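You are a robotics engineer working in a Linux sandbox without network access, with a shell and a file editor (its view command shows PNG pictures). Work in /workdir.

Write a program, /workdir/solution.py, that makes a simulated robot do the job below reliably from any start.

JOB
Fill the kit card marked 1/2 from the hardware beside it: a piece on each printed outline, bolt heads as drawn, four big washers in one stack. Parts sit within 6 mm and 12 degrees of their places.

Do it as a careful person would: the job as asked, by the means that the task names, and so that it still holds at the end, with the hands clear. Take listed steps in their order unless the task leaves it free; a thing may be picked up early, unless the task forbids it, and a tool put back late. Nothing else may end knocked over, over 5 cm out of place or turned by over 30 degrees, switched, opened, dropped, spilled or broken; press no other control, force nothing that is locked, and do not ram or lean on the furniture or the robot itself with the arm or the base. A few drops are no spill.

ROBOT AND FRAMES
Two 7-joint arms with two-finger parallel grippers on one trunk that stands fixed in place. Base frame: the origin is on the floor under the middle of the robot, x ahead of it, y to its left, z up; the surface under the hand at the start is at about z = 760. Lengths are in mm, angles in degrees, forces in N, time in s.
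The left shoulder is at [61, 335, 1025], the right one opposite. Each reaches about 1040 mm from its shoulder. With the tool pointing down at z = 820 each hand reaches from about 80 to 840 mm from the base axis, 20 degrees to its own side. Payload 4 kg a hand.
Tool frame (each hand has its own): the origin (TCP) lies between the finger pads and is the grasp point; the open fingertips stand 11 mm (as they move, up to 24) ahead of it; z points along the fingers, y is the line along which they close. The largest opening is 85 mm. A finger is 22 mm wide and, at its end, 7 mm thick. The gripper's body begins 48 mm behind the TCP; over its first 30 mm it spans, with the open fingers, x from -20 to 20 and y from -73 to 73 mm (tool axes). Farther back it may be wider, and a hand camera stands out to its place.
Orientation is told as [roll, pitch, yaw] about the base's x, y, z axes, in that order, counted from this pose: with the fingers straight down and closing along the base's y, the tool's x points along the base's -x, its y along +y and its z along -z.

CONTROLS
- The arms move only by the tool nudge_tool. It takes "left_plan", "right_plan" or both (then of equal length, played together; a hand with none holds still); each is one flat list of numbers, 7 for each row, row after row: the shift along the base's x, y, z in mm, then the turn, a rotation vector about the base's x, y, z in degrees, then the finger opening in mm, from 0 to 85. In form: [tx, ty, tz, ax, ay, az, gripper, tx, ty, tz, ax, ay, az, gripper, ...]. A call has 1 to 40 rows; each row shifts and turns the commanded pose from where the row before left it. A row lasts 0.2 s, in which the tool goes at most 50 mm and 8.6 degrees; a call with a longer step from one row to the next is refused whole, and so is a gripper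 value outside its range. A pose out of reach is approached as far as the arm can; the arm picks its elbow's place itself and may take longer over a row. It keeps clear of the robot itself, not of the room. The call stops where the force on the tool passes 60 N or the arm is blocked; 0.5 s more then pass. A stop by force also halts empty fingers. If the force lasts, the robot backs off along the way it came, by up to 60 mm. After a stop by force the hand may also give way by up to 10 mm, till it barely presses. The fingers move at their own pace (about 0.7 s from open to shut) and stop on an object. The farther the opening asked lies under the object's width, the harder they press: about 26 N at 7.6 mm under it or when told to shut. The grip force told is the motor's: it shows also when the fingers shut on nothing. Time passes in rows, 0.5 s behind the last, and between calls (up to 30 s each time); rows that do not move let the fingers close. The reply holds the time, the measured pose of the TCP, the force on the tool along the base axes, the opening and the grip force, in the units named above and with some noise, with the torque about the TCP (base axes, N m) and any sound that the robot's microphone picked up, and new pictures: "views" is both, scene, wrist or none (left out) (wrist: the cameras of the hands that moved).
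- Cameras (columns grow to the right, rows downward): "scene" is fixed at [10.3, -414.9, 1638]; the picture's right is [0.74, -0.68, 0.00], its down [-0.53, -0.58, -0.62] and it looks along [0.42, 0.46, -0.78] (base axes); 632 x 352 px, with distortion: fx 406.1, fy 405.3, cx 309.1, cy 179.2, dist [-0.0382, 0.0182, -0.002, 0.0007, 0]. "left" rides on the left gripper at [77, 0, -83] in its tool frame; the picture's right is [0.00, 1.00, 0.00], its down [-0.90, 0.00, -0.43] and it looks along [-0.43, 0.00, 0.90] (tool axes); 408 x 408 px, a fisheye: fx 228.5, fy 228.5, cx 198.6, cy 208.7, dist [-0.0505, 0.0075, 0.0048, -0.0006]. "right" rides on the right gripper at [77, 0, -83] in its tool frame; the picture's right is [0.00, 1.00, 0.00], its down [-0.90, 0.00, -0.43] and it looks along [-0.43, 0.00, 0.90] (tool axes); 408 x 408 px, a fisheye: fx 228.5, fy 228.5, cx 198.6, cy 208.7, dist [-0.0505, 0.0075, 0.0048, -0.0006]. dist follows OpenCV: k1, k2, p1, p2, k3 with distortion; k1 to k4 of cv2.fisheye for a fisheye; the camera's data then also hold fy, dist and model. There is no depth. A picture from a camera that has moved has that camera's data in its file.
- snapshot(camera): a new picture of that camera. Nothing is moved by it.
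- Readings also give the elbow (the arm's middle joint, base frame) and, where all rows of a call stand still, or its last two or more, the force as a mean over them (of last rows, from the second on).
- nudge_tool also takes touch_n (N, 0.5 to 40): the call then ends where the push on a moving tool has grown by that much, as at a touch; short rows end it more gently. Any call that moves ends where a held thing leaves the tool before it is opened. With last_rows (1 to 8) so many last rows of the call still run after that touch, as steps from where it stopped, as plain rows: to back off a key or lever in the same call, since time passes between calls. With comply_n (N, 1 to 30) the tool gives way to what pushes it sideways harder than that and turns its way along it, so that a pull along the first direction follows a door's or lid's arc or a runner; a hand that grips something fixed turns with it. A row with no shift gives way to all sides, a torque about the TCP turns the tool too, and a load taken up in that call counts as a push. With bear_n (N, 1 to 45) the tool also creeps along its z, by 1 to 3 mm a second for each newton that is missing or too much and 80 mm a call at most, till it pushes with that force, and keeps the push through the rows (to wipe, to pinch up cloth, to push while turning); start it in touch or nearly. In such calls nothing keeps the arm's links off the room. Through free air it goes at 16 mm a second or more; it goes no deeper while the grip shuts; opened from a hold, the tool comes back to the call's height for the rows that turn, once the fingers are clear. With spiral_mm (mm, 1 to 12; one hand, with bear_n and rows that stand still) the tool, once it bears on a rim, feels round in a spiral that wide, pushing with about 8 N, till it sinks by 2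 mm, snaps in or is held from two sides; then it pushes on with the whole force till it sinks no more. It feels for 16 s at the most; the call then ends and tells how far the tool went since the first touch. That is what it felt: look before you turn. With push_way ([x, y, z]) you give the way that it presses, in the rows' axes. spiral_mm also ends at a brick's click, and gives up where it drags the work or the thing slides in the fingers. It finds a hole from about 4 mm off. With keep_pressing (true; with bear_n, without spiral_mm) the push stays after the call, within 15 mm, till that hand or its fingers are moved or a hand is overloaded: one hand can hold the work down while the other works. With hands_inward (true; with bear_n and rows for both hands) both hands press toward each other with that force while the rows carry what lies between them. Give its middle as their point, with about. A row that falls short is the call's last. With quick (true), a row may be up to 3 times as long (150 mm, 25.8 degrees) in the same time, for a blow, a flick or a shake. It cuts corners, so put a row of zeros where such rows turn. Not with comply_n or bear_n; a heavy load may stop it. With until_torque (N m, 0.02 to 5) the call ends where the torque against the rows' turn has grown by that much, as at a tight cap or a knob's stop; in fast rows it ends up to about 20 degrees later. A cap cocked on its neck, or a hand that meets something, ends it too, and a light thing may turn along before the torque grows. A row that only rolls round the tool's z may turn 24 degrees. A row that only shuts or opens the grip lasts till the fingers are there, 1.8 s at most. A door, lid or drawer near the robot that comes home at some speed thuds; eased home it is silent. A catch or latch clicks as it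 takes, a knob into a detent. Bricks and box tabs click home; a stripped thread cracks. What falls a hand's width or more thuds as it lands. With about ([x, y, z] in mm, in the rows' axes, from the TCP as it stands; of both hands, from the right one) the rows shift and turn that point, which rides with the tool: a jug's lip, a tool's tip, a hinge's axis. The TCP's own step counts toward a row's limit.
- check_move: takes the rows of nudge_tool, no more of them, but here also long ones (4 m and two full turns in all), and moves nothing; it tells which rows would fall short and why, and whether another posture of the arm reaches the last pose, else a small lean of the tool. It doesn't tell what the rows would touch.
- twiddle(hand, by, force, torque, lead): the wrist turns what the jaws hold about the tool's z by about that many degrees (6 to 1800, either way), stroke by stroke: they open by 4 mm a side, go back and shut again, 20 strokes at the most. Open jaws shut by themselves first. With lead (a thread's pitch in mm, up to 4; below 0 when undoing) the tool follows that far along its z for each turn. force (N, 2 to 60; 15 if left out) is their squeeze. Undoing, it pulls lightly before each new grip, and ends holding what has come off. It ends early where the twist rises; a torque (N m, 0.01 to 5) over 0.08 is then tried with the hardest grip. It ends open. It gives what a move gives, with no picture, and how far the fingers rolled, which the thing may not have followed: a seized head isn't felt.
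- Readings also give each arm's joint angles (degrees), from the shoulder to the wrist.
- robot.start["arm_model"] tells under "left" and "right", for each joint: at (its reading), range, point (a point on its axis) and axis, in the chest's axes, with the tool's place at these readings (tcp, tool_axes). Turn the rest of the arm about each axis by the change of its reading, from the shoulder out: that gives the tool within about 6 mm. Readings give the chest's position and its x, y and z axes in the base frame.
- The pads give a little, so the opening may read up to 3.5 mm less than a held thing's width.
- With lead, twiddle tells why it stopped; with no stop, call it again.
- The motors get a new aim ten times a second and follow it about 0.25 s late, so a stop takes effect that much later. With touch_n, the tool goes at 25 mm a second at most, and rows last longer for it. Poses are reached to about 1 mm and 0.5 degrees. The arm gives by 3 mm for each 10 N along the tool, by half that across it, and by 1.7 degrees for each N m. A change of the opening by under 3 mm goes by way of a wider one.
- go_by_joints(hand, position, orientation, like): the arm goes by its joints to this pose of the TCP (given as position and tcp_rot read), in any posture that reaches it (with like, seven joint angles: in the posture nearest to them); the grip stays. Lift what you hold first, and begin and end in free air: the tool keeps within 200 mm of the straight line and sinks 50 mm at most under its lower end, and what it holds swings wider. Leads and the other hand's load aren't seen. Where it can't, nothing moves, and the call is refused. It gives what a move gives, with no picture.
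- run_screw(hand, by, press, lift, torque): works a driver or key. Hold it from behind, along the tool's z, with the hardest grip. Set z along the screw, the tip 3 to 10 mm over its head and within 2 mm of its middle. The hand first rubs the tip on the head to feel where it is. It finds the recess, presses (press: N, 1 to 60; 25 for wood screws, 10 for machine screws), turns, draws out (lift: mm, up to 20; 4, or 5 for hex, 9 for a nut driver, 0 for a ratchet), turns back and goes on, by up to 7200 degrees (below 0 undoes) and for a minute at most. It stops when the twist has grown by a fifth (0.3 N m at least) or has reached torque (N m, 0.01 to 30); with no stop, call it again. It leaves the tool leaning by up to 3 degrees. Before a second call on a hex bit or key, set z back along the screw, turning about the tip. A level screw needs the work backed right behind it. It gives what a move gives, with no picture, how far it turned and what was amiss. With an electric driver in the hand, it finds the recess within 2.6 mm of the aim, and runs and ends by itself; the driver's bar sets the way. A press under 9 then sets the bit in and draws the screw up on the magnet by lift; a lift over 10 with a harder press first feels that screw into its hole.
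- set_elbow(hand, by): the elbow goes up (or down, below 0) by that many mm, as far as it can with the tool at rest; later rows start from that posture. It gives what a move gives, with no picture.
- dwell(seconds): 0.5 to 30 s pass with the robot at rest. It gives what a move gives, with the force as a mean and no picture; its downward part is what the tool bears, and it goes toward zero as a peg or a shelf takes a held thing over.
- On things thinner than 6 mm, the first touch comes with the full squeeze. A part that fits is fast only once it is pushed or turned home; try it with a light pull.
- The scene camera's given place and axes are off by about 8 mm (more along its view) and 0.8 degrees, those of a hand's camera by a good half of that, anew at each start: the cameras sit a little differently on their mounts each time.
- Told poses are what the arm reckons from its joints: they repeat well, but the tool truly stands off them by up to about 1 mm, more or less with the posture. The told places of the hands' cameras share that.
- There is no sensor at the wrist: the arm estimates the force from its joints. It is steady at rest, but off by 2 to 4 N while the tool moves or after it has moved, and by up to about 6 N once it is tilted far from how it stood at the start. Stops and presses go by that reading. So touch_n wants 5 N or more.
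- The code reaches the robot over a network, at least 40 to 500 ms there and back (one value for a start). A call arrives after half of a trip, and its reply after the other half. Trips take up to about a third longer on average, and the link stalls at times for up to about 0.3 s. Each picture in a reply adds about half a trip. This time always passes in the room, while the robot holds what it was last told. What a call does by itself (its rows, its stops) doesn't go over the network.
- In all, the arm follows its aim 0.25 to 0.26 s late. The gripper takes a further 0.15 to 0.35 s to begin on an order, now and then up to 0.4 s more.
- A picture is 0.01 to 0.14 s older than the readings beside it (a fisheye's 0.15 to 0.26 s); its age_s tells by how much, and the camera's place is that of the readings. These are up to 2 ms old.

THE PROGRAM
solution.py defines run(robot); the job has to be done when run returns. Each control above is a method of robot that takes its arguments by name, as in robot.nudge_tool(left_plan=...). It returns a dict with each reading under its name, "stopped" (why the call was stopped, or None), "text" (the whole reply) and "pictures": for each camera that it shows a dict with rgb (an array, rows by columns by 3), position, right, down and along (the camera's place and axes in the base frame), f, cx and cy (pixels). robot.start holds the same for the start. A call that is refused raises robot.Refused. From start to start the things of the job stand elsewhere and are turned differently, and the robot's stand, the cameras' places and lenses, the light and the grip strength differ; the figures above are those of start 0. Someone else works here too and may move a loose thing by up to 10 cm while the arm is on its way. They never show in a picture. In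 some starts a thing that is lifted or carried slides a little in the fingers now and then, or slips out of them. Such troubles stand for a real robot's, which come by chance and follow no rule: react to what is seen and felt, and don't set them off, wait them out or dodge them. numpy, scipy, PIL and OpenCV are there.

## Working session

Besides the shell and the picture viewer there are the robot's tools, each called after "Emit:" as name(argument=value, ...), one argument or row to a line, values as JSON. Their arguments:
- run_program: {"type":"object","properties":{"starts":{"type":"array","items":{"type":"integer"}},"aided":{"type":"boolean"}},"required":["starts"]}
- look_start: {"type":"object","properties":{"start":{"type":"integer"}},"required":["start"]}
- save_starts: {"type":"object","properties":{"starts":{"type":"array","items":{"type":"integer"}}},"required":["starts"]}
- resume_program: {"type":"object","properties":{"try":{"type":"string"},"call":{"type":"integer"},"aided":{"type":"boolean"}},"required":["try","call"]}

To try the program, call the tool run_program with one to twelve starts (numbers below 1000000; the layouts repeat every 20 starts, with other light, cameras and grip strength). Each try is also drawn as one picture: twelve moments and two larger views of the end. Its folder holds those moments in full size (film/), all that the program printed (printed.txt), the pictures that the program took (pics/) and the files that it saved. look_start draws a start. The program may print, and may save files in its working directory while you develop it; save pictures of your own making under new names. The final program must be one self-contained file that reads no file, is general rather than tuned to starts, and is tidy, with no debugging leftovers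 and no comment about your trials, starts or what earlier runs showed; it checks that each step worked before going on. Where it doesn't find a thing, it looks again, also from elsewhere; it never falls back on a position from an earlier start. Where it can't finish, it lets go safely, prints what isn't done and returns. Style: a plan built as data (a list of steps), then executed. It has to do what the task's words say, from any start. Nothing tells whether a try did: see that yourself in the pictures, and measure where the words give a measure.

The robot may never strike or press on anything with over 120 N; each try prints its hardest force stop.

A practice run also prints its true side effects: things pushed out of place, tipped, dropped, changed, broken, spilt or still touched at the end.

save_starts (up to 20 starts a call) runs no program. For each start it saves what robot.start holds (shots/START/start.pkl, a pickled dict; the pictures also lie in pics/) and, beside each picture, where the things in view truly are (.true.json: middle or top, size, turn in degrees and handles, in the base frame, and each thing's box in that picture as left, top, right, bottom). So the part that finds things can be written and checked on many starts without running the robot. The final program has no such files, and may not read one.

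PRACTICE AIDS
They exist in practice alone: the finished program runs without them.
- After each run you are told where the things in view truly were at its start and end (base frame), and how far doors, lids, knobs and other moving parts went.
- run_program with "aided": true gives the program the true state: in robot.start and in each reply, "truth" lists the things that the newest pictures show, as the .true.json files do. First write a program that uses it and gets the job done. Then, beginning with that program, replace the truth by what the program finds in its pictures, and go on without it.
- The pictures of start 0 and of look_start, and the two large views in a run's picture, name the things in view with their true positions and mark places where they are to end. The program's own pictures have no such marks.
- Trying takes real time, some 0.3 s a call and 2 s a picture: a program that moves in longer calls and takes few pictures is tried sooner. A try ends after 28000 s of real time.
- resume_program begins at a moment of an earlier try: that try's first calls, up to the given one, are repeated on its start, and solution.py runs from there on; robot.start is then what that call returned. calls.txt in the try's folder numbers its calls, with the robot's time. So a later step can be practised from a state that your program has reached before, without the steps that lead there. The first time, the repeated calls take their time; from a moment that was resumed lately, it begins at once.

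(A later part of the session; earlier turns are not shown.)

```bash
cd /workdir && cat src/a_head.py src/b_view.py src/c_card.py
```

```text
"""Fill kit card 1/2 with the bolts, nuts and washers that lie beside it.

The hand cameras are calibrated on the card's print, and parts are found by fitting their
outlines to the pictures. The job is a list of steps (make_plan) that Job.execute carries out.
Lengths are in mm, angles in degrees, places in the base frame.
"""
import copy
import itertools
from collections import deque, namedtuple
from dataclasses import dataclass

import cv2
import numpy as np
from scipy.optimize import least_squares
from scipy.spatial import cKDTree
from scipy.spatial.transform import Rotation

# ---------------------------------------------------------------- the kit

BENCH_Z = 760.0
CARD_Z = BENCH_Z + 3.0
RIDGE_Z = BENCH_Z + 20.0  # top of the strip that carries the washers
CARD_HALF = np.array([119.0, 100.0])

# The boxes printed on card 1/2, in the card's own axes: left, bottom, right, top.
CARD_BOXES = [(-107.8, 11.1, 59.2, 80.1), (-107.8, -22.8, 5.4, 6.2), (-107.8, -79.6, 8.4, -28.7),
              (22.3, -79.6, 105.1, -44.6), (66.1, -22.8, 107.1, 18.2)]

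# What to expect on crossing an edge outward, as weights for: redder, lighter, and any change
# of light that is not a printed line.
UNSEEN = (0.0, 0.0, 0.0)
BORDER = (1.0, 0.0, 0.5)
HOLE = (-1.0, 0.0, 0.5)
LIGHTER = (0.0, 1.5, 0.0)
INTO_WALL = (-0.5, -1.0, 0.0)
OUT_OF_WALL = (0.5, 1.0, 0.0)

# drums: the convex pieces along a part's axis (a bolt's runs from head to tip), each as
#     (sides, corner radius, from, to).
# border: the kind of edge round the drums.
# rings: further circles, as (radius, height, edge on the camera's side, edge on the far side).
# rest, droop: height of the middle and slope of the axis of a part that lies on a flat surface.
# width, hold: size between the fingers, and where along a bolt they take it.
# period: the turn after which the part looks the same.
Kind = namedtuple("Kind", "name drums border rings rest droop width hold period")


def bolt(name, length, shank, head, head_height, droop, hold):
    neck = head_height - length / 2
    drums = ((6, head / np.sqrt(3), 0.6 - length / 2, neck),  # both ends are chamfered
             (20, shank / 2, neck, length / 2 - shank / 8))
    rest = shank / 2 + length / 2 * np.sin(np.radians(droop)) - 0.2
    return Kind(name, drums, BORDER, (), rest, droop, shank, hold, 360)


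THICK = bolt("thick bolt", 150, 16, 24, 10, droop=1.7, hold=-6)
HANDLE = bolt("handle bolt", 97.5, 12, 18, 7.5, droop=2, hold=-4.5)
STUBBY = bolt("stubby bolt", 42.5, 12, 18, 7.5, droop=5.5, hold=2)
NUT = Kind("lock nut", ((6, 13.9, -7.5, 4), (24, 11.4, 4, 7.5)), BORDER, ((7, 7.5, LIGHTER, LIGHTER),),
           rest=8, droop=0, width=24, hold=0, period=60)
WASHER = Kind("washer", ((32, 15.1, -1.5, 1.5),), UNSEEN, ((15.1, 1.5, BORDER, BORDER), (8.5, 1.5, HOLE, HOLE)),
              rest=1.5, droop=0, width=30, hold=0, period=30)


def stack(count):
    """Washers on the white card show by their darker walls. The pose is the top washer's."""
    foot = 1.5 - 3 * count
    rings = ((15.1, foot, OUT_OF_WALL, UNSEEN), (15.1, 1.5, INTO_WALL, (0.3, 0.0, 0.5)),
             (8.5, 1.5, (0.0, 0.5, 0.3), OUT_OF_WALL))
    return WASHER._replace(drums=((32, 15.1, foot, 1.5),), rings=rings, rest=-foot)


# A printed outline: its place and turn in the card's axes, and how many pieces it takes.
Slot = namedtuple("Slot", "name kind u v turn pieces")
STACK = Slot("washer stack", WASHER, 87, -2, 0, 4)
SLOTS = [*(Slot(f"thick bolt {i + 1}", THICK, -24, v, 0, 1) for i, v in enumerate((63, 29))),
         Slot("handle bolt", HANDLE, -51, -8, 0, 1),
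         *(Slot(f"stubby bolt {i + 1}", STUBBY, -93 + 29 * i, -54, 90, 1) for i in range(4)),
         *(Slot(f"lock nut {i + 1}", NUT, u, -62, 0, 1) for i, u in enumerate((43, 85))),
         STACK]


# ---------------------------------------------------------------- geometry

HALF_TURN = np.array([0, 0, 0, 0, 0, 180.0])


def wrap(angle, period=360.0):
    return (angle + period / 2) % period - period / 2


def heading(angle):
    return np.array([np.cos(np.radians(angle)), np.sin(np.radians(angle))])


def bearing(vector):
    return np.degrees(np.arctan2(vector[1], vector[0]))


def distance(a, b):
    """Distance seen from above."""
    return float(np.hypot(a[0] - b[0], a[1] - b[1]))


def rotation(pose):
    """A pose is [x, y, z, roll, pitch, yaw]; several may be given as rows."""
    return Rotation.from_euler("xyz", np.asarray(pose, float)[..., 3:], degrees=True)


def to_base(pose, points):
    pose = np.asarray(pose, float)
    return points @ np.swapaxes(rotation(pose).as_matrix(), -1, -2) + pose[..., None, :3]


def to_local(pose, points):
    return (points - pose[:3]) @ rotation(pose).as_matrix()


def at_height(pose, z):
    return np.r_[pose[:2], z, pose[3:]]


def follow(pose, old, new, period=360.0):
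    """The pose carried along by a thing that has shifted and turned on the bench from old to new."""
    turn = wrap(new[5] - old[5], period)
    x, y = pose[:2] - old[:2]
    return np.r_[new[:2] + x * heading(turn) + y * heading(turn + 90), pose[2:5], pose[5] + turn]


def box_corners(low, high):
    return np.array(list(itertools.product(*zip(low, high))), float)


def climb(score, pose, reach, step, rounds=3):
    """The best pose on a grid round the given one, refined on finer grids, and its score."""
    pose, reach, step = (np.array(a, float) for a in (pose, reach, step))
    for _ in range(rounds + 1):
        counts = np.round(reach / step).astype(int)
        axes = [np.arange(-n, n + 1) * s for n, s in zip(counts, step)]
        poses = pose + np.stack(np.meshgrid(*axes), -1).reshape(-1, 6)
        scores = np.concatenate([score(poses[i:i + 1000]) for i in range(0, len(poses), 1000)])
        pose = poses[scores.argmax()]
        step = step / 2
        reach = np.where(counts > 0, step * (2 if np.count_nonzero(counts) < 4 else 1), 0)
    return pose, float(scores.max())


def fingertip(opening):
    """How far the fingertips stand ahead of the TCP; they swing on an arc."""
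    return min(24.0, np.sqrt(57.5 ** 2 - max(0.0, opening / 2 - 5.5) ** 2) - 33.0)


def hand_boxes(opening):
    """The fingers and their links as boxes round the TCP, in the axes of an upright hand at yaw 0."""
    half, tip = opening / 2, -fingertip(opening)
    left = [((-11, half, tip), (11, half + 7.5, tip + 38)),
            ((-14, half, tip + 32), (14, half + 27, tip + 55)),
            ((-20, 0.5 * half, tip + 55), (20, 0.6 * half + 44, tip + 72)),
            ((-20, 0, tip + 72), (20, 0.25 * half + 62, 100))]
    right = [((low[0], -high[1], low[2]), (high[0], -low[1], high[2])) for low, high in left]
    return np.array(left + right, float)


# ---------------------------------------------------------------- pictures

def lookup(image, pixels):
    """Bilinear samples at pixels (..., 2); zero outside the image."""
    grid = pixels.reshape(-1, pixels.shape[-2], 2).astype(np.float32)
    values = cv2.remap(image, grid, None, cv2.INTER_LINEAR)
    return values.reshape(pixels.shape[:-1] + image.shape[2:])


def disc(size):
    return cv2.getStructuringElement(cv2.MORPH_ELLIPSE, (size, size))


def blur(image, sigma):
    return cv2.GaussianBlur(image, (0, 0), sigma)


def fill_hull(image, pixels, value):
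    hull = cv2.convexHull(np.round(pixels * 16).astype(np.int32))
    cv2.fillConvexPoly(image, hull, value, shift=4)


def level_grid(centre, half, cell, z):
    """Points of a level square; columns run along x and rows along y."""
    steps = np.arange(-half, half + cell / 2, cell)
    x, y = np.meshgrid(centre[0] + steps, centre[1] + steps)
    return np.stack([x, y, np.full_like(x, z)], -1)


class View:
    """One picture of a hand camera, with its geometry and the maps that the searches use."""

    def __init__(self, reply, side, mount):
        self.picture = reply["pictures"][side]
        self.focal = np.array([self.picture["f"], self.picture["fy"]])
        self.centre = np.array([self.picture["cx"], self.picture["cy"]])
        self.position, self.axes = self._pose(mount)
        self.colour = np.log(np.asarray(self.picture["rgb"], np.float32) + 10)
        self.light = self.colour.mean(2)
        self.redness = self.colour[..., 0] - self.colour[..., 1]  # zinc has less than wood or card
        unprinted = cv2.morphologyEx(self.light, cv2.MORPH_CLOSE, disc(5))
        self.clear = self._clear_pixels(reply, side)
        self.ink = blur(np.minimum(unprinted - self.light, 0.4), 1.0) * self.clear
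        slopes = [cv2.Sobel(blur(image, 0.7), cv2.CV_32F, *order) / 8
                  for image in (self.redness, self.light, unprinted) for order in ((1, 0), (0, 1))]
        self.slopes = np.dstack(slopes) * self.clear[..., None]

    def _pose(self, mount):
        """The told camera pose, corrected by a shift and a rotation vector in the camera's axes."""
        told = np.stack([self.picture[key] for key in ("right", "down", "along")], 1)
        turn = Rotation.from_rotvec(mount[3:], degrees=True).as_matrix()
        return np.asarray(self.picture["position"]) + told @ mount[:3], told @ turn

    def remounted(self, mount):
        view = copy.copy(self)
        view.position, view.axes = self._pose(mount)
        return view

    def _clear_pixels(self, reply, side):
        """1 where neither the hand nor the rim of the lens hides the bench."""
        rows, columns = np.indices(self.light.shape)
        radius = np.hypot(columns - self.centre[0], rows - self.centre[1]) / self.focal[0]
        hidden = ((radius > 0.85) & (self.light < np.log(18))).astype(np.uint8)
        hand = np.r_[reply[side + "_position"], reply[side + "_tcp_rot"]]
        for low, high in hand_boxes(reply[side + "_gripper_width"]):
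            fill_hull(hidden, self.project(to_base(hand, box_corners(low, high))), 1)
        hidden[[0, -1]] = hidden[:, [0, -1]] = 1
        return 1 - cv2.dilate(hidden, disc(9)).astype(np.float32)

    def _stretch(self, angle):
        return np.polyval([*self.picture["dist"][::-1], 1.0], angle * angle)

    def project(self, points):
        rays = (points - self.position) @ self.axes
        across = np.hypot(rays[..., 0], rays[..., 1]) + 1e-9
        angle = np.minimum(np.arctan2(across, rays[..., 2]), 1.6)
        return self.centre + self.focal * rays[..., :2] * (angle * self._stretch(angle) / across)[..., None]

    def on_level(self, pixels, z):
        """Where the rays through the pixels meet the height z."""
        offsets = (pixels - self.centre) / self.focal
        angle = radius = np.linalg.norm(offsets, axis=-1, keepdims=True) + 1e-9
        for _ in range(8):
            angle = radius / self._stretch(angle)
        rays = np.concatenate([offsets / radius * np.sin(angle), np.cos(angle)], -1) @ self.axes.T
        return self.position + rays * (z - self.position[2]) / rays[..., 2:]

    def slide(self, point, z):
        """The point at height z that looks the same from this camera."""
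        ray = point - self.position
        return self.position + ray * (z - self.position[2]) / ray[2]

    def sees(self, points):
        return lookup(self.clear, self.project(points)) > 0.99


# ---------------------------------------------------------------- the card

def box_line_points():
    """Points along the printed boxes, and the direction across the line at each."""
    points, normals = [], []
    for left, bottom, right, top in CARD_BOXES:
        for u in np.arange(left + 4, right - 3, 5):
            points += [(u, bottom, 0), (u, top, 0)]
            normals += [(0, 1, 0)] * 2
        for v in np.arange(bottom + 4, top - 3, 4):
            points += [(left, v, 0), (right, v, 0)]
            normals += [(1, 0, 0)] * 2
    return np.array(points, float), np.array(normals, float)


LINE_POINTS, LINE_NORMALS = box_line_points()


def off_card(card, points):
    """How far points lie outside the card's edge; negative on the card."""
    return (np.abs(to_local(card, points)[..., :2]) - CARD_HALF).max(-1)


def trace_lines(view, card, reach):
    """Which of the box points have a dark line within reach, and that line's pixels."""
    step, flank = 0.2, 9
    across = np.arange(-reach - flank * step, reach + (flank + 0.5) * step, step)
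    along = LINE_NORMALS[:, None, None, [1, 0, 2]] * np.linspace(-2, 2, 5)[:, None]
    points = LINE_POINTS[:, None, None] + LINE_NORMALS[:, None, None] * across[:, None, None] + along
    pixels = view.project(to_base(card, points.reshape(len(points), -1, 3)))
    light = lookup(view.light, pixels).reshape(points.shape[:3]).mean(2)
    before, line, after = light[:, :-2 * flank], light[:, flank:-flank], light[:, 2 * flank:]
    best = (before + after - 2 * line).argmax(1)
    rows = np.arange(len(best))
    depth = (np.minimum(before, after) - line)[rows, best]
    found = ((depth > 0.04) & (np.abs(before - after)[rows, best] < 0.3) & (best > 0)
             & (best < line.shape[1] - 1) & (lookup(view.clear, pixels).min(1) > 0.99))
    return found, pixels.reshape(*points.shape[:3], 2)[rows, best + flank, 2][found]


def line_errors(view, card, found, pixels):
    seen = to_local(card, view.on_level(pixels, card[2]))
    return ((seen - LINE_POINTS[found]) * LINE_NORMALS[found]).sum(1)


def fit_card(view, guess, calibrated=True):
    """The card's pose near a guess, and the share of the printed lines in view that agree with it.
    To a camera that is not yet calibrated the card may seem to lie at another height."""
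    def ink(poses):
        return lookup(view.ink, view.project(to_base(poses, LINE_POINTS[::3]))).mean(1)

    heights = [CARD_Z] if calibrated else CARD_Z + np.arange(-24, 25, 4)
    starts = [np.r_[view.slide(guess[:3], height), guess[3:]] for height in heights]
    fits = [climb(ink, start, [7.5, 7.5, 0, 0, 0, 3], [1.5, 1.5, 1, 1, 1, 1], rounds=1) for start in starts]
    card = max(fits, key=lambda fit: fit[1])[0]
    free = np.eye(6)[[0, 1, 5] if calibrated else [0, 1, 2, 5]]
    found, pixels = trace_lines(view, card, 2.0)
    if found.sum() < 30:
        return card, 0.0
    fit = least_squares(lambda x: line_errors(view, card + x @ free, found, pixels), np.zeros(len(free)),
                        loss="cauchy", f_scale=0.3)
    card = card + fit.x @ free
    agreeing = LINE_NORMALS[found][np.abs(fit.fun) < 0.7].sum(0)[:2]
    in_view = LINE_NORMALS[view.sees(to_base(card, LINE_POINTS))].sum(0)[:2]
    return card, float((agreeing / np.maximum(in_view, 35)).min())


def white_rectangles(view, count=3):
    """Poses of the likeliest card-sized white patches, the best first."""
    cell = 4.0
    grid = level_grid(view.position, 560, cell, CARD_Z)
    pixels = view.project(grid)
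    clear = lookup(view.clear, pixels)
    colour = lookup(view.colour, pixels)
    warmth = colour[..., 0] - colour[..., 2]
    bright = np.percentile(colour[..., 2][clear > 0.5], 98)
    neutral = np.median(warmth[(clear > 0.5) & (colour[..., 2] > bright - 0.25)])
    white = np.clip((colour[..., 2] - bright + 0.8) / 0.4, 0, 1) * (np.abs(warmth - neutral) < 0.22)
    evidence = ((2 * white - 1) * clear).astype(np.float32)
    patch = level_grid((0, 0), 184, cell, 0.0)
    turns = np.arange(0, 180, 3)
    scores = []
    for turn in turns:
        outside = off_card(np.array([0, 0, 0, 0, 0, turn], float), patch)
        kernel = np.select([outside < -16, outside < 0, outside < 16], [0.3, 1.0, -1.0], 0.0)
        scores.append(cv2.filter2D(evidence, -1, kernel.astype(np.float32), borderType=cv2.BORDER_CONSTANT))
    best, best_turn = np.max(scores, 0), turns[np.argmax(scores, 0)]
    for _ in range(count):
        peak = np.unravel_index(best.argmax(), best.shape)
        yield np.r_[grid[peak], 0, 0, best_turn[peak]]
        best[np.linalg.norm(grid - grid[peak], axis=-1) < 60] = -np.inf


def find_card(view, last=None, calibrated=True, needed=0.45):
    """The card's pose, or None where no patch in view bears the print of card 1/2."""
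    if last is not None:
        card, share = fit_card(view, last, calibrated)
        if share >= needed:
            return card
    for patch in white_rectangles(view):
        fits = [fit_card(view, guess, calibrated) for guess in (patch, patch + HALF_TURN)]
        card, share = max(fits, key=lambda fit: fit[1])
        if share >= needed:
            return card
    return None


def calibrate_mount(sightings):
    """The camera mount and card pose that make (view, card) pairs agree, and the worst view's error."""
    free = np.eye(6)[[0, 1, 5]]
    first = at_height(sightings[0][1], CARD_Z)
    prior = np.r_[[0.05] * 3, [0.5] * 3]

    def corrected(x):
        return [(view.remounted(x[:6]), first + x[6:] @ free) for view, _ in sightings]

    def errors(x):
        return [line_errors(*sighting, *trace) for sighting, trace in zip(corrected(x), traces)]

    x, estimates = np.zeros(9), sightings
    for loss in ("soft_l1", "cauchy"):
        traces = [trace_lines(view, card, 1.6) for view, card in estimates]
        if min(found.sum() for found, _ in traces) < 60:
            return x[:6], first, np.inf
        x = least_squares(lambda x: np.concatenate(errors(x) + [x[:6] * prior]), x, loss=loss, f_scale=0.3).x
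        estimates = corrected(x)
    return x[:6], estimates[0][1], max(np.percentile(np.abs(error), 80) for error in errors(x))
```

```bash
cd /workdir && cat src/d_parts.py
```

```text
# ---------------------------------------------------------------- the parts

SURE = 1.5  # edge score from which a fit counts as a part
FAINT = 0.9  # the same for bright washers on the white card


@dataclass(eq=False)
class Part:
    kind: Kind
    pose: np.ndarray
    score: float = 0.0


def is_bolt(kind):
    return kind.period == 360


def is_washer(kind):
    return kind.name == WASHER.name


def resting_pose(kind, place, yaw, surface):
    return np.array([place[0], place[1], surface + kind.rest, 0, kind.droop, yaw], float)


def circle(kind, sides, radius, level):
    """Corners of a regular polygon round the part's axis, in the part's axes."""
    a, b = radius * heading(np.arange(sides) * 360 / sides)
    level = np.full(sides, float(level))
    return np.stack([level, a, b] if is_bolt(kind) else [a, b, level], 1)


def drum_corners(kind):
    return [np.vstack([circle(kind, sides, radius, end) for end in ends]) for sides, radius, *ends in kind.drums]


def outline(view, kind, pose):
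    """Points on the part's visible edges (in its own axes), their outward directions in the
    picture, and weights that give the edges along and across a bolt an equal say."""
    def pixels(points):
        return view.project(to_base(pose, points))

    sight = Rotation.align_vectors([[0, 0, 1]], [pose[:3] - view.position])[0]

    def flat(points):
        rays = sight.apply(to_base(pose, points) - view.position)
        return (200 * rays[:, :2] / rays[:, 2:]).astype(np.float32)

    hulls = [corners[cv2.convexHull(flat(corners), returnPoints=False)[:, 0]] for corners in drum_corners(kind)]
    loops = [(hull, kind.border, kind.border, [h for h in hulls if h is not hull]) for hull in hulls]
    loops += [(circle(kind, 32, radius, level), near, far, []) for radius, level, near, far in kind.rings]
    camera = to_local(pose, view.position)
    points, normals, weights, edges = [], [], [], []
    for corners, near, far, covers in loops:
        sides = np.roll(corners, -1, 0) - corners
        counts = np.ceil(np.linalg.norm(sides, axis=1) / 3.5).astype(int)
        steps = np.repeat(sides / counts[:, None], counts, 0)
        loop = corners[0] + np.cumsum(steps, 0) - steps / 2
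        tangents = pixels(loop + steps / 2) - pixels(loop - steps / 2)
        lengths = np.linalg.norm(tangents, axis=1) + 1e-9
        winding = np.sign(cv2.contourArea(flat(corners), oriented=True))
        edge = np.where(((camera - loop) * loop)[:, :2].sum(1, keepdims=True) > 0, near, far)
        shown = edge.any(1)
        for cover in map(flat, covers):
            shown &= [cv2.pointPolygonTest(cover, tuple(map(float, p)), False) < 0 for p in flat(loop)]
        points.append(loop[shown])
        normals.append((winding * tangents[:, ::-1] * [1, -1] / lengths[:, None])[shown])
        weights.append(lengths[shown])
        edges.append(edge[shown])
    points, normals, weights, edges = map(np.concatenate, (points, normals, weights, edges))
    if is_bolt(kind):
        (_, _, _, neck), (_, _, _, tip) = kind.drums
        groups = np.digitize(points[:, 0], [neck + 0.1, tip - 0.1])
        weights = weights * (np.array([0.4, 0.4, 0.2]) / np.maximum(np.bincount(groups, weights, 3), 1))[groups]
    return points, normals, edges * weights[:, None] / weights.sum()


def edge_scorer(views, kind, pose):
    """A function that rates poses near the given one by how well their edges show in the views."""
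    outlines = [outline(view, kind, pose) for view in views]

    def score(poses):
        total = 0.0
        for view, (points, normals, weights) in zip(views, outlines):
            slopes = lookup(view.slopes, view.project(to_base(poses, points)))
            across = slopes[..., 0::2] * normals[:, :1] + slopes[..., 1::2] * normals[:, 1:]
            tint, light, unprinted = np.moveaxis(np.arcsinh(across / [0.012, 0.04, 0.04]), -1, 0)
            cues = (tint, light, np.abs(unprinted))
            total = total + sum(cue @ weight for cue, weight in zip(cues, weights.T))
        return total / len(views)

    return score


def head_shine(views, kind, pose):
    """How much lighter the top of a bolt's head is than its thread."""
    (_, head, start, _), (_, shank, _, end) = kind.drums
    tops = np.array([[(x + inward * step, radius * side, 0.85 * radius)
                      for step in (2, 4, 6) for side in np.linspace(-0.65, 0.65, 7)]
                     for x, inward, radius in ((start, 1, head), (end, -1.5, shank))])
    light = np.mean([lookup(view.light, view.project(to_base(pose, tops))).mean(1) for view in views], 0)
    return float(np.clip(light[0] - light[1], -0.4, 0.4))


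def fit_part(views, guess, reach):
    """The part refitted within reach of the guess, and a bolt farther along its axis."""
    kind, pose = guess.kind, guess.pose
    length = kind.drums[-1][3] - kind.drums[0][2]
    swing, swing_step = (min(16, 150 * reach / length), 150 / length) if is_bolt(kind) else (0, 1)
    pose, _ = climb(edge_scorer(views, kind, pose), pose, [reach, reach, 0, 0, 0, swing],
                    [1, 1, 1, 1, 1, swing_step], rounds=2)
    if is_bolt(kind):
        slid = pose + np.outer(np.arange(-24, 25), [*heading(pose[5]), 0, 0, 0, 0])
        pose = slid[edge_scorer(views, kind, pose)(slid).argmax()]
    turns = range(-30, 30, 2) if kind is NUT else [0]
    starts = [pose + [0, 0, 0, 0, 0, turn] for turn in turns]
    fits = [climb(edge_scorer(views, kind, start), start, [0.8, 0.8, 0, 0, 0, swing and swing_step],
                  [0.4, 0.4, 1, 1, 1, swing_step / 2], rounds=2) for start in starts]
    pose, score = max(fits, key=lambda fit: fit[1])
    return Part(kind, pose, score + (0.5 * head_shine(views, kind, pose) if is_bolt(kind) else 0))


def confirm_part(views, guess, reach):
    """The part as it lies near the guess, a bolt either way round; None where there is none."""
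    fit = fit_part(views, guess, reach)
    if is_bolt(guess.kind):
        flipped = fit_part(views, Part(guess.kind, fit.pose + HALF_TURN), 6)
        fit = flipped if flipped.score > fit.score + 0.15 else fit
    faint = is_washer(fit.kind) and fit.kind is not WASHER
    return fit if fit.score > (FAINT if faint else SURE) else None


def surface_points(part):
    """Points all over a part, a few mm apart."""
    rings = [circle(part.kind, min(sides, 12), radius, level) for sides, radius, start, end in part.kind.drums
             for level in np.linspace(start, end, int((end - start) / 6) + 2)]
    return to_base(part.pose, np.vstack(rings))


def axis_points(part):
    """Points along a bolt, or the middle of a round part."""
    half = part.kind.drums[-1][3] - 4 if is_bolt(part.kind) else 0
    return to_base(part.pose, np.linspace([-half, 0, 0], [half, 0, 0], int(half / 3) + 1))


def overlap(part, other):
    """Whether two parts would lie in one another, seen from above."""
    gaps, _ = cKDTree(axis_points(other)[:, :2]).query(axis_points(part)[:, :2])
    return gaps.min() < 0.38 * (part.kind.width + other.kind.width)


def best_views(views, part):
    """The views that show the whole part, and not too flatly."""
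    return [view for view in views if view.sees(surface_points(part)).mean() > 0.95
            and distance(view.position, part.pose) < 0.85 * (view.position[2] - part.pose[2])]


def merit(part):
    """Ranks rival fits; a long bolt goes before the shorter one that fits a piece of it."""
    return (part.score - 1) * max(part.kind.drums[-1][3], 20) ** 0.5


def greyness(view, card):
    """How far each pixel's colour is from that of the bench or the card; bare metal exceeds 1."""
    pixels = np.moveaxis(np.indices(view.light.shape)[::-1], 0, -1)
    ground = view.on_level(pixels, CARD_Z)
    near = (view.clear > 0) & (np.linalg.norm((ground - view.position)[..., :2], axis=-1) < 300)
    paper = off_card(card, ground) < 3
    warmth = blur(view.colour[..., 0] - view.colour[..., 2], 0.7)
    result = np.zeros_like(warmth)
    for area, tint, usual, step in ((~paper, warmth, 70, 0.5), (paper, blur(view.redness, 1.2), 55, 0.05)):
        if (near & area).any():
            result[area] = (np.percentile(tint[near & area], usual) - tint[area]) / step
    return result * view.clear


def likely_places(blob, grid, kind):
    """Where the kind's footprint covers a blob best, as (place, yaw); both ways round for a bolt."""
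    cell = grid[0, 1, 0] - grid[0, 0, 0]
    half = np.array([kind.drums[-1][3], kind.width / 2]) if is_bolt(kind) else np.full(2, kind.width / 2)
    if blob.sum() * cell ** 2 < half.prod():
        return []
    patch = level_grid((0, 0), cell * np.ceil((half[0] + 5) / cell), cell, 0.0)[..., :2]
    best = (0.3, None, None)
    for yaw in np.arange(0, 180, 250 / half[0]) if is_bolt(kind) else [0]:
        local = np.abs(patch @ np.stack([heading(yaw), heading(yaw + 90)], 1))
        outside = (local - half).max(-1) if is_bolt(kind) else np.abs(np.hypot(*local.T).T - half[0] + 3.5) - 3.5
        inside, band = outside < 0, (outside > 1.5) & (outside < 5) & (local.max(-1) > 8)
        kernel = (inside / inside.sum() - 0.5 * band / band.sum()).astype(np.float32)
        cover = cv2.filter2D(blob.astype(np.float32), -1, kernel, borderType=cv2.BORDER_CONSTANT)
        if cover.max() > best[0]:
            best = (cover.max(), grid[np.unravel_index(cover.argmax(), cover.shape)], yaw)
    _, place, yaw = best
    return [] if place is None else [(place, yaw + flip) for flip in ((0, 180) if is_bolt(kind) else (0,))]


def guesses_for(view, card, blob, grid):
    for kind in (THICK, HANDLE, STUBBY, NUT, WASHER):
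        for place, yaw in likely_places(blob, grid, kind):
            on_card = off_card(card, place) < 0
            for surface in [CARD_Z] if on_card else [BENCH_Z, RIDGE_Z] if kind is WASHER else [BENCH_Z]:
                look = stack(1) if kind is WASHER and on_card else kind
                yield Part(look, resting_pose(kind, view.slide(place, surface + kind.rest), yaw, surface))


def silhouette(view, part):
    cover = np.zeros(view.light.shape, np.uint8)
    for corners in drum_corners(part.kind):
        fill_hull(cover, view.project(to_base(part.pose, corners)), 1)
    return cover


def bench_area(ground):
    """The convex area that the largest patch of bare bench and card spans."""
    ground = cv2.morphologyEx(ground.astype(np.uint8), cv2.MORPH_OPEN, disc(5))
    patches, _ = cv2.findContours(ground, cv2.RETR_EXTERNAL, cv2.CHAIN_APPROX_SIMPLE)
    area = np.zeros_like(ground)
    if patches:
        fill_hull(area, max(patches, key=cv2.contourArea), 1)
    return cv2.erode(area, disc(3))


def detect_parts(view, card, known=()):
    """The kit's parts that lie wholly in the picture, apart from the known ones. A grey patch counts
    only where it has bench or card round it and such parts account for most of it."""
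    cell = 1.5
    grey = greyness(view, card)
    metal = (grey > 1).astype(np.uint8)
    grid = level_grid(view.position, 1.2 * (view.position[2] - BENCH_Z), cell, BENCH_Z + 12)
    pixels = view.project(grid)
    bench = bench_area((lookup(grey, pixels) < 0.6) & view.sees(grid))
    cut_off = cv2.erode(view.sees(grid).astype(np.uint8), disc(5), borderValue=0) == 0

    def erase(part):
        metal[cv2.dilate(silhouette(view, part), disc(7)) > 0] = 0

    def explain(blob, window):
        found, area = [], blob.sum()
        while len(found) < 4:
            fits = [fit_part([view], guess, 6) for guess in guesses_for(view, card, blob, grid[window])]
            fits = [fit for fit in fits if fit.score > SURE and metal[silhouette(view, fit) > 0].mean() > 0.25]
            if not fits:
                break
            found.append(max(fits, key=merit))
            erase(found[-1])
            blob = blob & (lookup(metal, pixels[window]) > 0)
        return found if blob.sum() < 0.35 * area else []

    for part in known:
        erase(part)
    joined = cv2.morphologyEx(lookup(metal, pixels) & bench, cv2.MORPH_CLOSE, disc(3))
    count, labels, stats, _ = cv2.connectedComponentsWithStats(joined)
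    parts = []
    for label in range(1, count):
        left, top, width, height, area = stats[label]
        window = np.s_[max(top - 8, 0):top + height + 8, max(left - 8, 0):left + width + 8]
        blob = labels[window] == label
        if not 120 < area * cell ** 2 < 9000 or cut_off[window][blob].any():
            continue
        around = np.greater(*(cv2.dilate(blob.astype(np.uint8), disc(size)) for size in (17, 9)))
        if np.percentile(lookup(grey, pixels[window])[around], 50) < 0.6:
            parts += explain(blob, window)
    return parts


def stray_washer(views, card, known):
    """The likeliest washer on the card's free ground, where its colour doesn't give it away."""
    tiles = np.array(list(itertools.product(range(-105, 106, 30), range(-90, 91, 30), [0])), float)
    fits = [fit_part(views, Part(stack(1), resting_pose(WASHER, place, 0, CARD_Z)), 15)
            for place in to_base(card, tiles)]
    fits = [fit for fit in fits if fit.score > FAINT and not any(overlap(fit, part) for part in known)]
    return max(fits, key=lambda fit: fit.score, default=None)


def bin_points(view, card):
    """Points on the walls of the blue and red bins, whose rims overhang their feet."""
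    grid = level_grid(view.position, 300, 3.0, BENCH_Z)
    red, green, blue = np.moveaxis(lookup(view.colour, view.project(grid)), -1, 0)
    bench = view.sees(grid) & (off_card(card, grid) > 3)
    wood = bench & (off_card(card, grid) < 30)
    redness, blueness = (tint - np.median(tint[wood]) for tint in (red - green, blue - green))
    bins = (bench & ((redness > 0.3) | (blueness > 0.48)) & (grid[..., 0] > card[0] + 90)).astype(np.uint8)
    core = cv2.morphologyEx(bins * ((redness > 0.42) | (blueness > 0.6)), cv2.MORPH_OPEN, disc(3))
    bins = cv2.dilate(cv2.morphologyEx(bins, cv2.MORPH_OPEN, disc(3)) & cv2.dilate(core, disc(15)), disc(9))
    rim = bins > cv2.erode(bins, disc(3))
    return np.vstack([grid[rim] + [0, 0, height] for height in (30, 50, 70, 90)])
```

```bash
cd /workdir && cat src/e_arm.py src/f_plan.py
```

```text
# ---------------------------------------------------------------- the arms

SHOULDER = np.array([60.0, 330.0, 1025.0])
WRIST = np.array([[0.0, 0.0, 309.5]])  # in the axes of the upright hand
REACH = (250.0, 725.0)  # from the shoulder to the wrist
TRAVEL_Z = BENCH_Z + 66  # the fingers, and what they hold, pass over every part
ROW_TURN = 8.2
MOST_ROWS = 40
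UPRIGHT_ELBOW = [0, 10, 0, 105, 0, 65, 0]


class Mishap(Exception):
    """A step did not go as intended."""


def rows_needed(change, stride):
    return np.maximum(np.linalg.norm(change[..., :3], axis=-1) / stride,
                      np.linalg.norm(change[..., 3:], axis=-1) / ROW_TURN)


class Arm:
    """One arm. Its aim is the pose last asked for, with the yaw counted on as the wrist winds."""

    def __init__(self, robot, side):
        self.robot, self.side, self.reply = robot, side, robot.start
        self.sign = 1 if side == "left" else -1
        self.shoulder = SHOULDER * [1, self.sign, 1]
        self.aim = self.measured_pose()
        self.opening = 85.0
        self.mount = np.zeros(6)
        self.calibrated = False

    def read(self, name):
        return self.reply[f"{self.side}_{name}"]

    def easy_yaw(self, place):
        """The yaw at which the wrist is in the middle of its range."""
        return bearing(place[:2] - self.shoulder[:2]) + 180

    def measured_pose(self):
        pose = np.r_[self.read("position"), self.read("tcp_rot")]
        wound = self.easy_yaw(pose) - self.sign * self.read("joint angles")[6]
        pose[5] = wound + wrap(pose[5] - wound)
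        return pose

    def overreach(self, poses):
        span = np.linalg.norm(to_base(poses, WRIST)[..., 0, :] - self.shoulder, axis=-1)
        return np.abs(span - np.clip(span, *REACH))

    def within_reach(self, pose):
        """The pose, shifted toward or away from the shoulder as far as is needed."""
        outward = [*heading(self.easy_yaw(pose)), 0, 0, 0, 0]
        poses = pose + np.outer(sorted(range(-300, 301, 5), key=abs), outward)
        return poses[self.overreach(poses).argmin()]

    def move(self, *poses, opening=None, stride=45.0, rest=0, touch=None, exact=True, views="none"):
        """Go through the poses, easing in and out of each. With touch, the move may end early."""
        self.opening = self.opening if opening is None else opening
        path = [self.aim]
        for pose in poses:
            count = int(rows_needed(pose - path[-1], stride)) + 1
            path += list(path[-1] + np.outer(np.r_[np.arange(0.5, count) / count, 1], pose - path[-1]))
        path = np.array(path + path[-1:] * rest)
        turns = (rotation(path[1:]) * rotation(path[:-1]).inv()).as_rotvec(degrees=True)
        rows = np.c_[np.diff(path[:, :3], axis=0), turns, np.full(len(turns), self.opening)]
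        for first in range(0, len(rows), MOST_ROWS):
            call = {f"{self.side}_plan": rows[first:first + MOST_ROWS].ravel().tolist(),
                    "views": views if first + MOST_ROWS >= len(rows) else "none"}
            self.reply = self.robot.nudge_tool(**call, **({"touch_n": touch} if touch else {}))
            if self.reply["stopped"]:
                break
        miss = self.measured_pose() - path[-1]
        arrived = not self.reply["stopped"] and np.abs(miss).max() < 4
        self.aim = path[-1] + miss * (0.5 if arrived else 1.0)
        if not touch and (self.reply["stopped"] or exact and not arrived):
            raise Mishap(f"the {self.side} hand stopped short ({self.reply['stopped'] or 'out of reach'})")

    def is_twisted(self):
        """Whether the upper arm has rolled so far that a shoulder joint may soon meet its stop."""
        return abs(self.read("joint angles")[2]) > 80

    def untwist(self, pose):
        """Go to a pose in free air, with the elbow upright if that can be had."""
        try:
            self.reply = self.robot.go_by_joints(hand=self.side, position=pose[:3].tolist(),
                                                 orientation=wrap(pose[3:]).tolist(), like=UPRIGHT_ELBOW)
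            self.aim = self.measured_pose()
        except self.robot.Refused:
            self.move(pose, exact=False)

    def look(self, *poses, **how):
        self.move(*poses, rest=2, views="wrist", **how)
        if self.side not in self.reply["pictures"]:
            self.reply = {**self.reply, "pictures": self.robot.snapshot(camera=self.side)["pictures"]}
        return View(self.reply, self.side, self.mount)

    def lower(self, pose, stride=4.0):
        """Go down gently; tells how far above the pose the hand came to rest."""
        self.move(pose, stride=stride, rest=1, touch=8)
        return self.aim[2] - pose[2]

    def rise(self, z=TRAVEL_Z):
        if self.aim[2] < z - 2:
            self.move(at_height(self.aim, z), stride=20)

    def set_fingers(self, opening):
        self.move(opening=opening, rest=1)

    def let_go(self):
        self.set_fingers(min(self.read("gripper_width") + 7, 85))

    def is_holding(self):
        return self.opening == 0 and self.read("gripper_width") > 1.5

    def check_hold(self, kind):
        width = self.read("gripper_width")
        if not -3.5 < width - kind.width < 1.8:
            raise Mishap(f"the fingers are {width:.0f} mm apart and do not hold the {kind.name}")


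# ---------------------------------------------------------------- grasps and routes

RELEASE_SWING = 22.0  # letting go, the fingers spring this much wider than the part
BOLT_CHOICES = ((0, 5, -5, 10, -10, 15, -15),  # rolls of the hand about the bolt
                (0, 4, -2),  # shifts of the hold along it
                (0, 1.3, -1.3))  # shifts away from a neighbour at the set-down
Grasp = namedtuple("Grasp", "pick place opening")


class Obstacles:
    """The parts and bins that a hand has to keep clear of."""

    def __init__(self, parts, bins):
        points = np.vstack([np.empty((0, 3)), *map(surface_points, parts)])
        self.points = np.vstack([points, bins])
        self.parts, self.bins = cKDTree(points[:, :2]), cKDTree(bins[:, :2])
        self.back = bins[:, 0].min(initial=np.inf)  # taller things stand behind the bins' front

    def clearance(self, hand, opening):
        """The least gap between the fingers and any obstacle; negative where they overlap."""
        near = self.points[np.linalg.norm(self.points[:, :2] - hand[:2], axis=1) < 100]
        local, boxes = to_local(hand, near)[:, None], hand_boxes(opening)
        return np.maximum(boxes[:, 0] - local, local - boxes[:, 1]).max(-1).min(initial=np.inf)

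    def trespass(self, hands):
        """How far the camera or the wrist stand out over the back of the bench."""
        fronts = to_base(hands, np.array([[-80.0, 0, 95], [0, 0, 250]]))[..., 0] + [25, 60]
        return np.maximum(fronts.max(-1) - self.back, 0)


def holding_pose(kind, pose, hold, depth, lean, yaw):
    """The hand's pose with its fingertips past the part's middle by depth."""
    hand = np.r_[pose[:2] + hold * heading(pose[5]), pose[2], lean, yaw]
    return np.r_[to_base(hand, np.array([[0, 0, fingertip(kind.width) - depth]]))[0], hand[3:]]


def plan_grasp(arm, part, target, obstacles):
    """The best way to take a part and set it at the target; it leans only for reach or room."""
    kind = part.kind
    on_ridge = part.pose[2] > RIDGE_Z
    ground_gap = -2.3 if on_ridge else 0.2 if is_washer(kind) else 1.2
    turns = np.arange(0, 360, min(kind.period, 180))

    def options(pose, turns, openings, asides, hold, depth, lean):
        easy = arm.easy_yaw(pose)
        for turn, opening, aside in itertools.product(turns, openings, asides):
            hand = holding_pose(kind, pose, hold, depth, lean, easy + wrap(pose[5] + turn - easy))
            hand[:2] += aside * heading(hand[5] + 90)
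            cost = (1000 * arm.overreach(hand) + 3 * max(abs(hand[5] - easy) - 130, 0) + 2 * obstacles.trespass(hand)
                    + 40 * max(4 - obstacles.clearance(hand, opening), 0)
                    + 12 * (openings[0] - opening) + 20 * abs(aside))
            yield cost, turn, hand, opening

    best = (np.inf, None)
    rolls, shifts, asides = BOLT_CHOICES if is_bolt(kind) else ((0,), (0,), (0,))
    for roll, pitch, shift in itertools.product(rolls, (0, 6, -6, 12, -12, 18, -18, 24, -24), shifts):
        corner = np.abs(np.sin(np.radians([roll, pitch]))) @ [kind.width / 2 + 15, 11]
        depth = kind.rest - ground_gap - corner
        style = 20 * (abs(roll) + abs(pitch)) + 5 * abs(shift) + 500 * max(0.3 * kind.rest - depth, 0)
        if style > best[0]:
            continue
        way = (kind.hold + shift, depth, (roll, pitch))
        raised = at_height(target, target[2] + max(0.6 - ground_gap, 0.2))
        picks = options(part.pose, (0, 180) if on_ridge else turns, (kind.width + 16, kind.width + 9), (0,), *way)
        places = options(raised, turns, (kind.width + RELEASE_SWING,), asides, *way)
        for (cost, turn, pick, opening), (place_cost, place_turn, place, _) in itertools.product(picks, places):
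            cost = cost + place_cost + style + abs(pick[5] - place[5]) + 0.3 * abs(pick[5] - arm.aim[5])
            if (turn - place_turn) % kind.period == 0 and cost < best[0]:
                best = (cost, Grasp(pick, place, opening))
    if arm.overreach(best[1][:2]).max() > 10:
        raise Mishap(f"the {arm.side} hand cannot reach")
    return best[1]


def plan_route(arm, end, obstacles, load=None):
    """A waypoint and the end. The load (points round the TCP) keeps off the bins, and passes over
    other parts as little as may be, so that it would not fall on them."""
    middle = (arm.aim + end) / 2
    offsets = range(-160, 161, 40)
    vias = np.array([np.r_[middle[:3] + [x, y, 0], (arm.aim + share * (end - arm.aim))[3:]]
                     for x, y, share in itertools.product(offsets, offsets, (0.5, 0, 1))])
    path = np.concatenate([np.linspace(arm.aim, vias, 14, endpoint=False), np.linspace(vias, end, 15)])
    hands = ((path[1:] + path[:-1]) / 2).reshape(-1, 6)
    hazard = 1 + 2 * arm.overreach(hands) + 0.2 * obstacles.trespass(hands)
    if load is not None:
        points = to_base(hands, load)[..., :2]
        hazard += 6 * (obstacles.parts.query(points)[0].min(1) < 20)
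        hazard += 20 * np.maximum(30 - obstacles.bins.query(points)[0].min(1), 0)
    effort = np.linalg.norm(np.diff(path, axis=0) * [1, 1, 1, 2, 2, 2], axis=-1)
    return vias[(effort * hazard.reshape(effort.shape)).sum(0).argmin()], end
```

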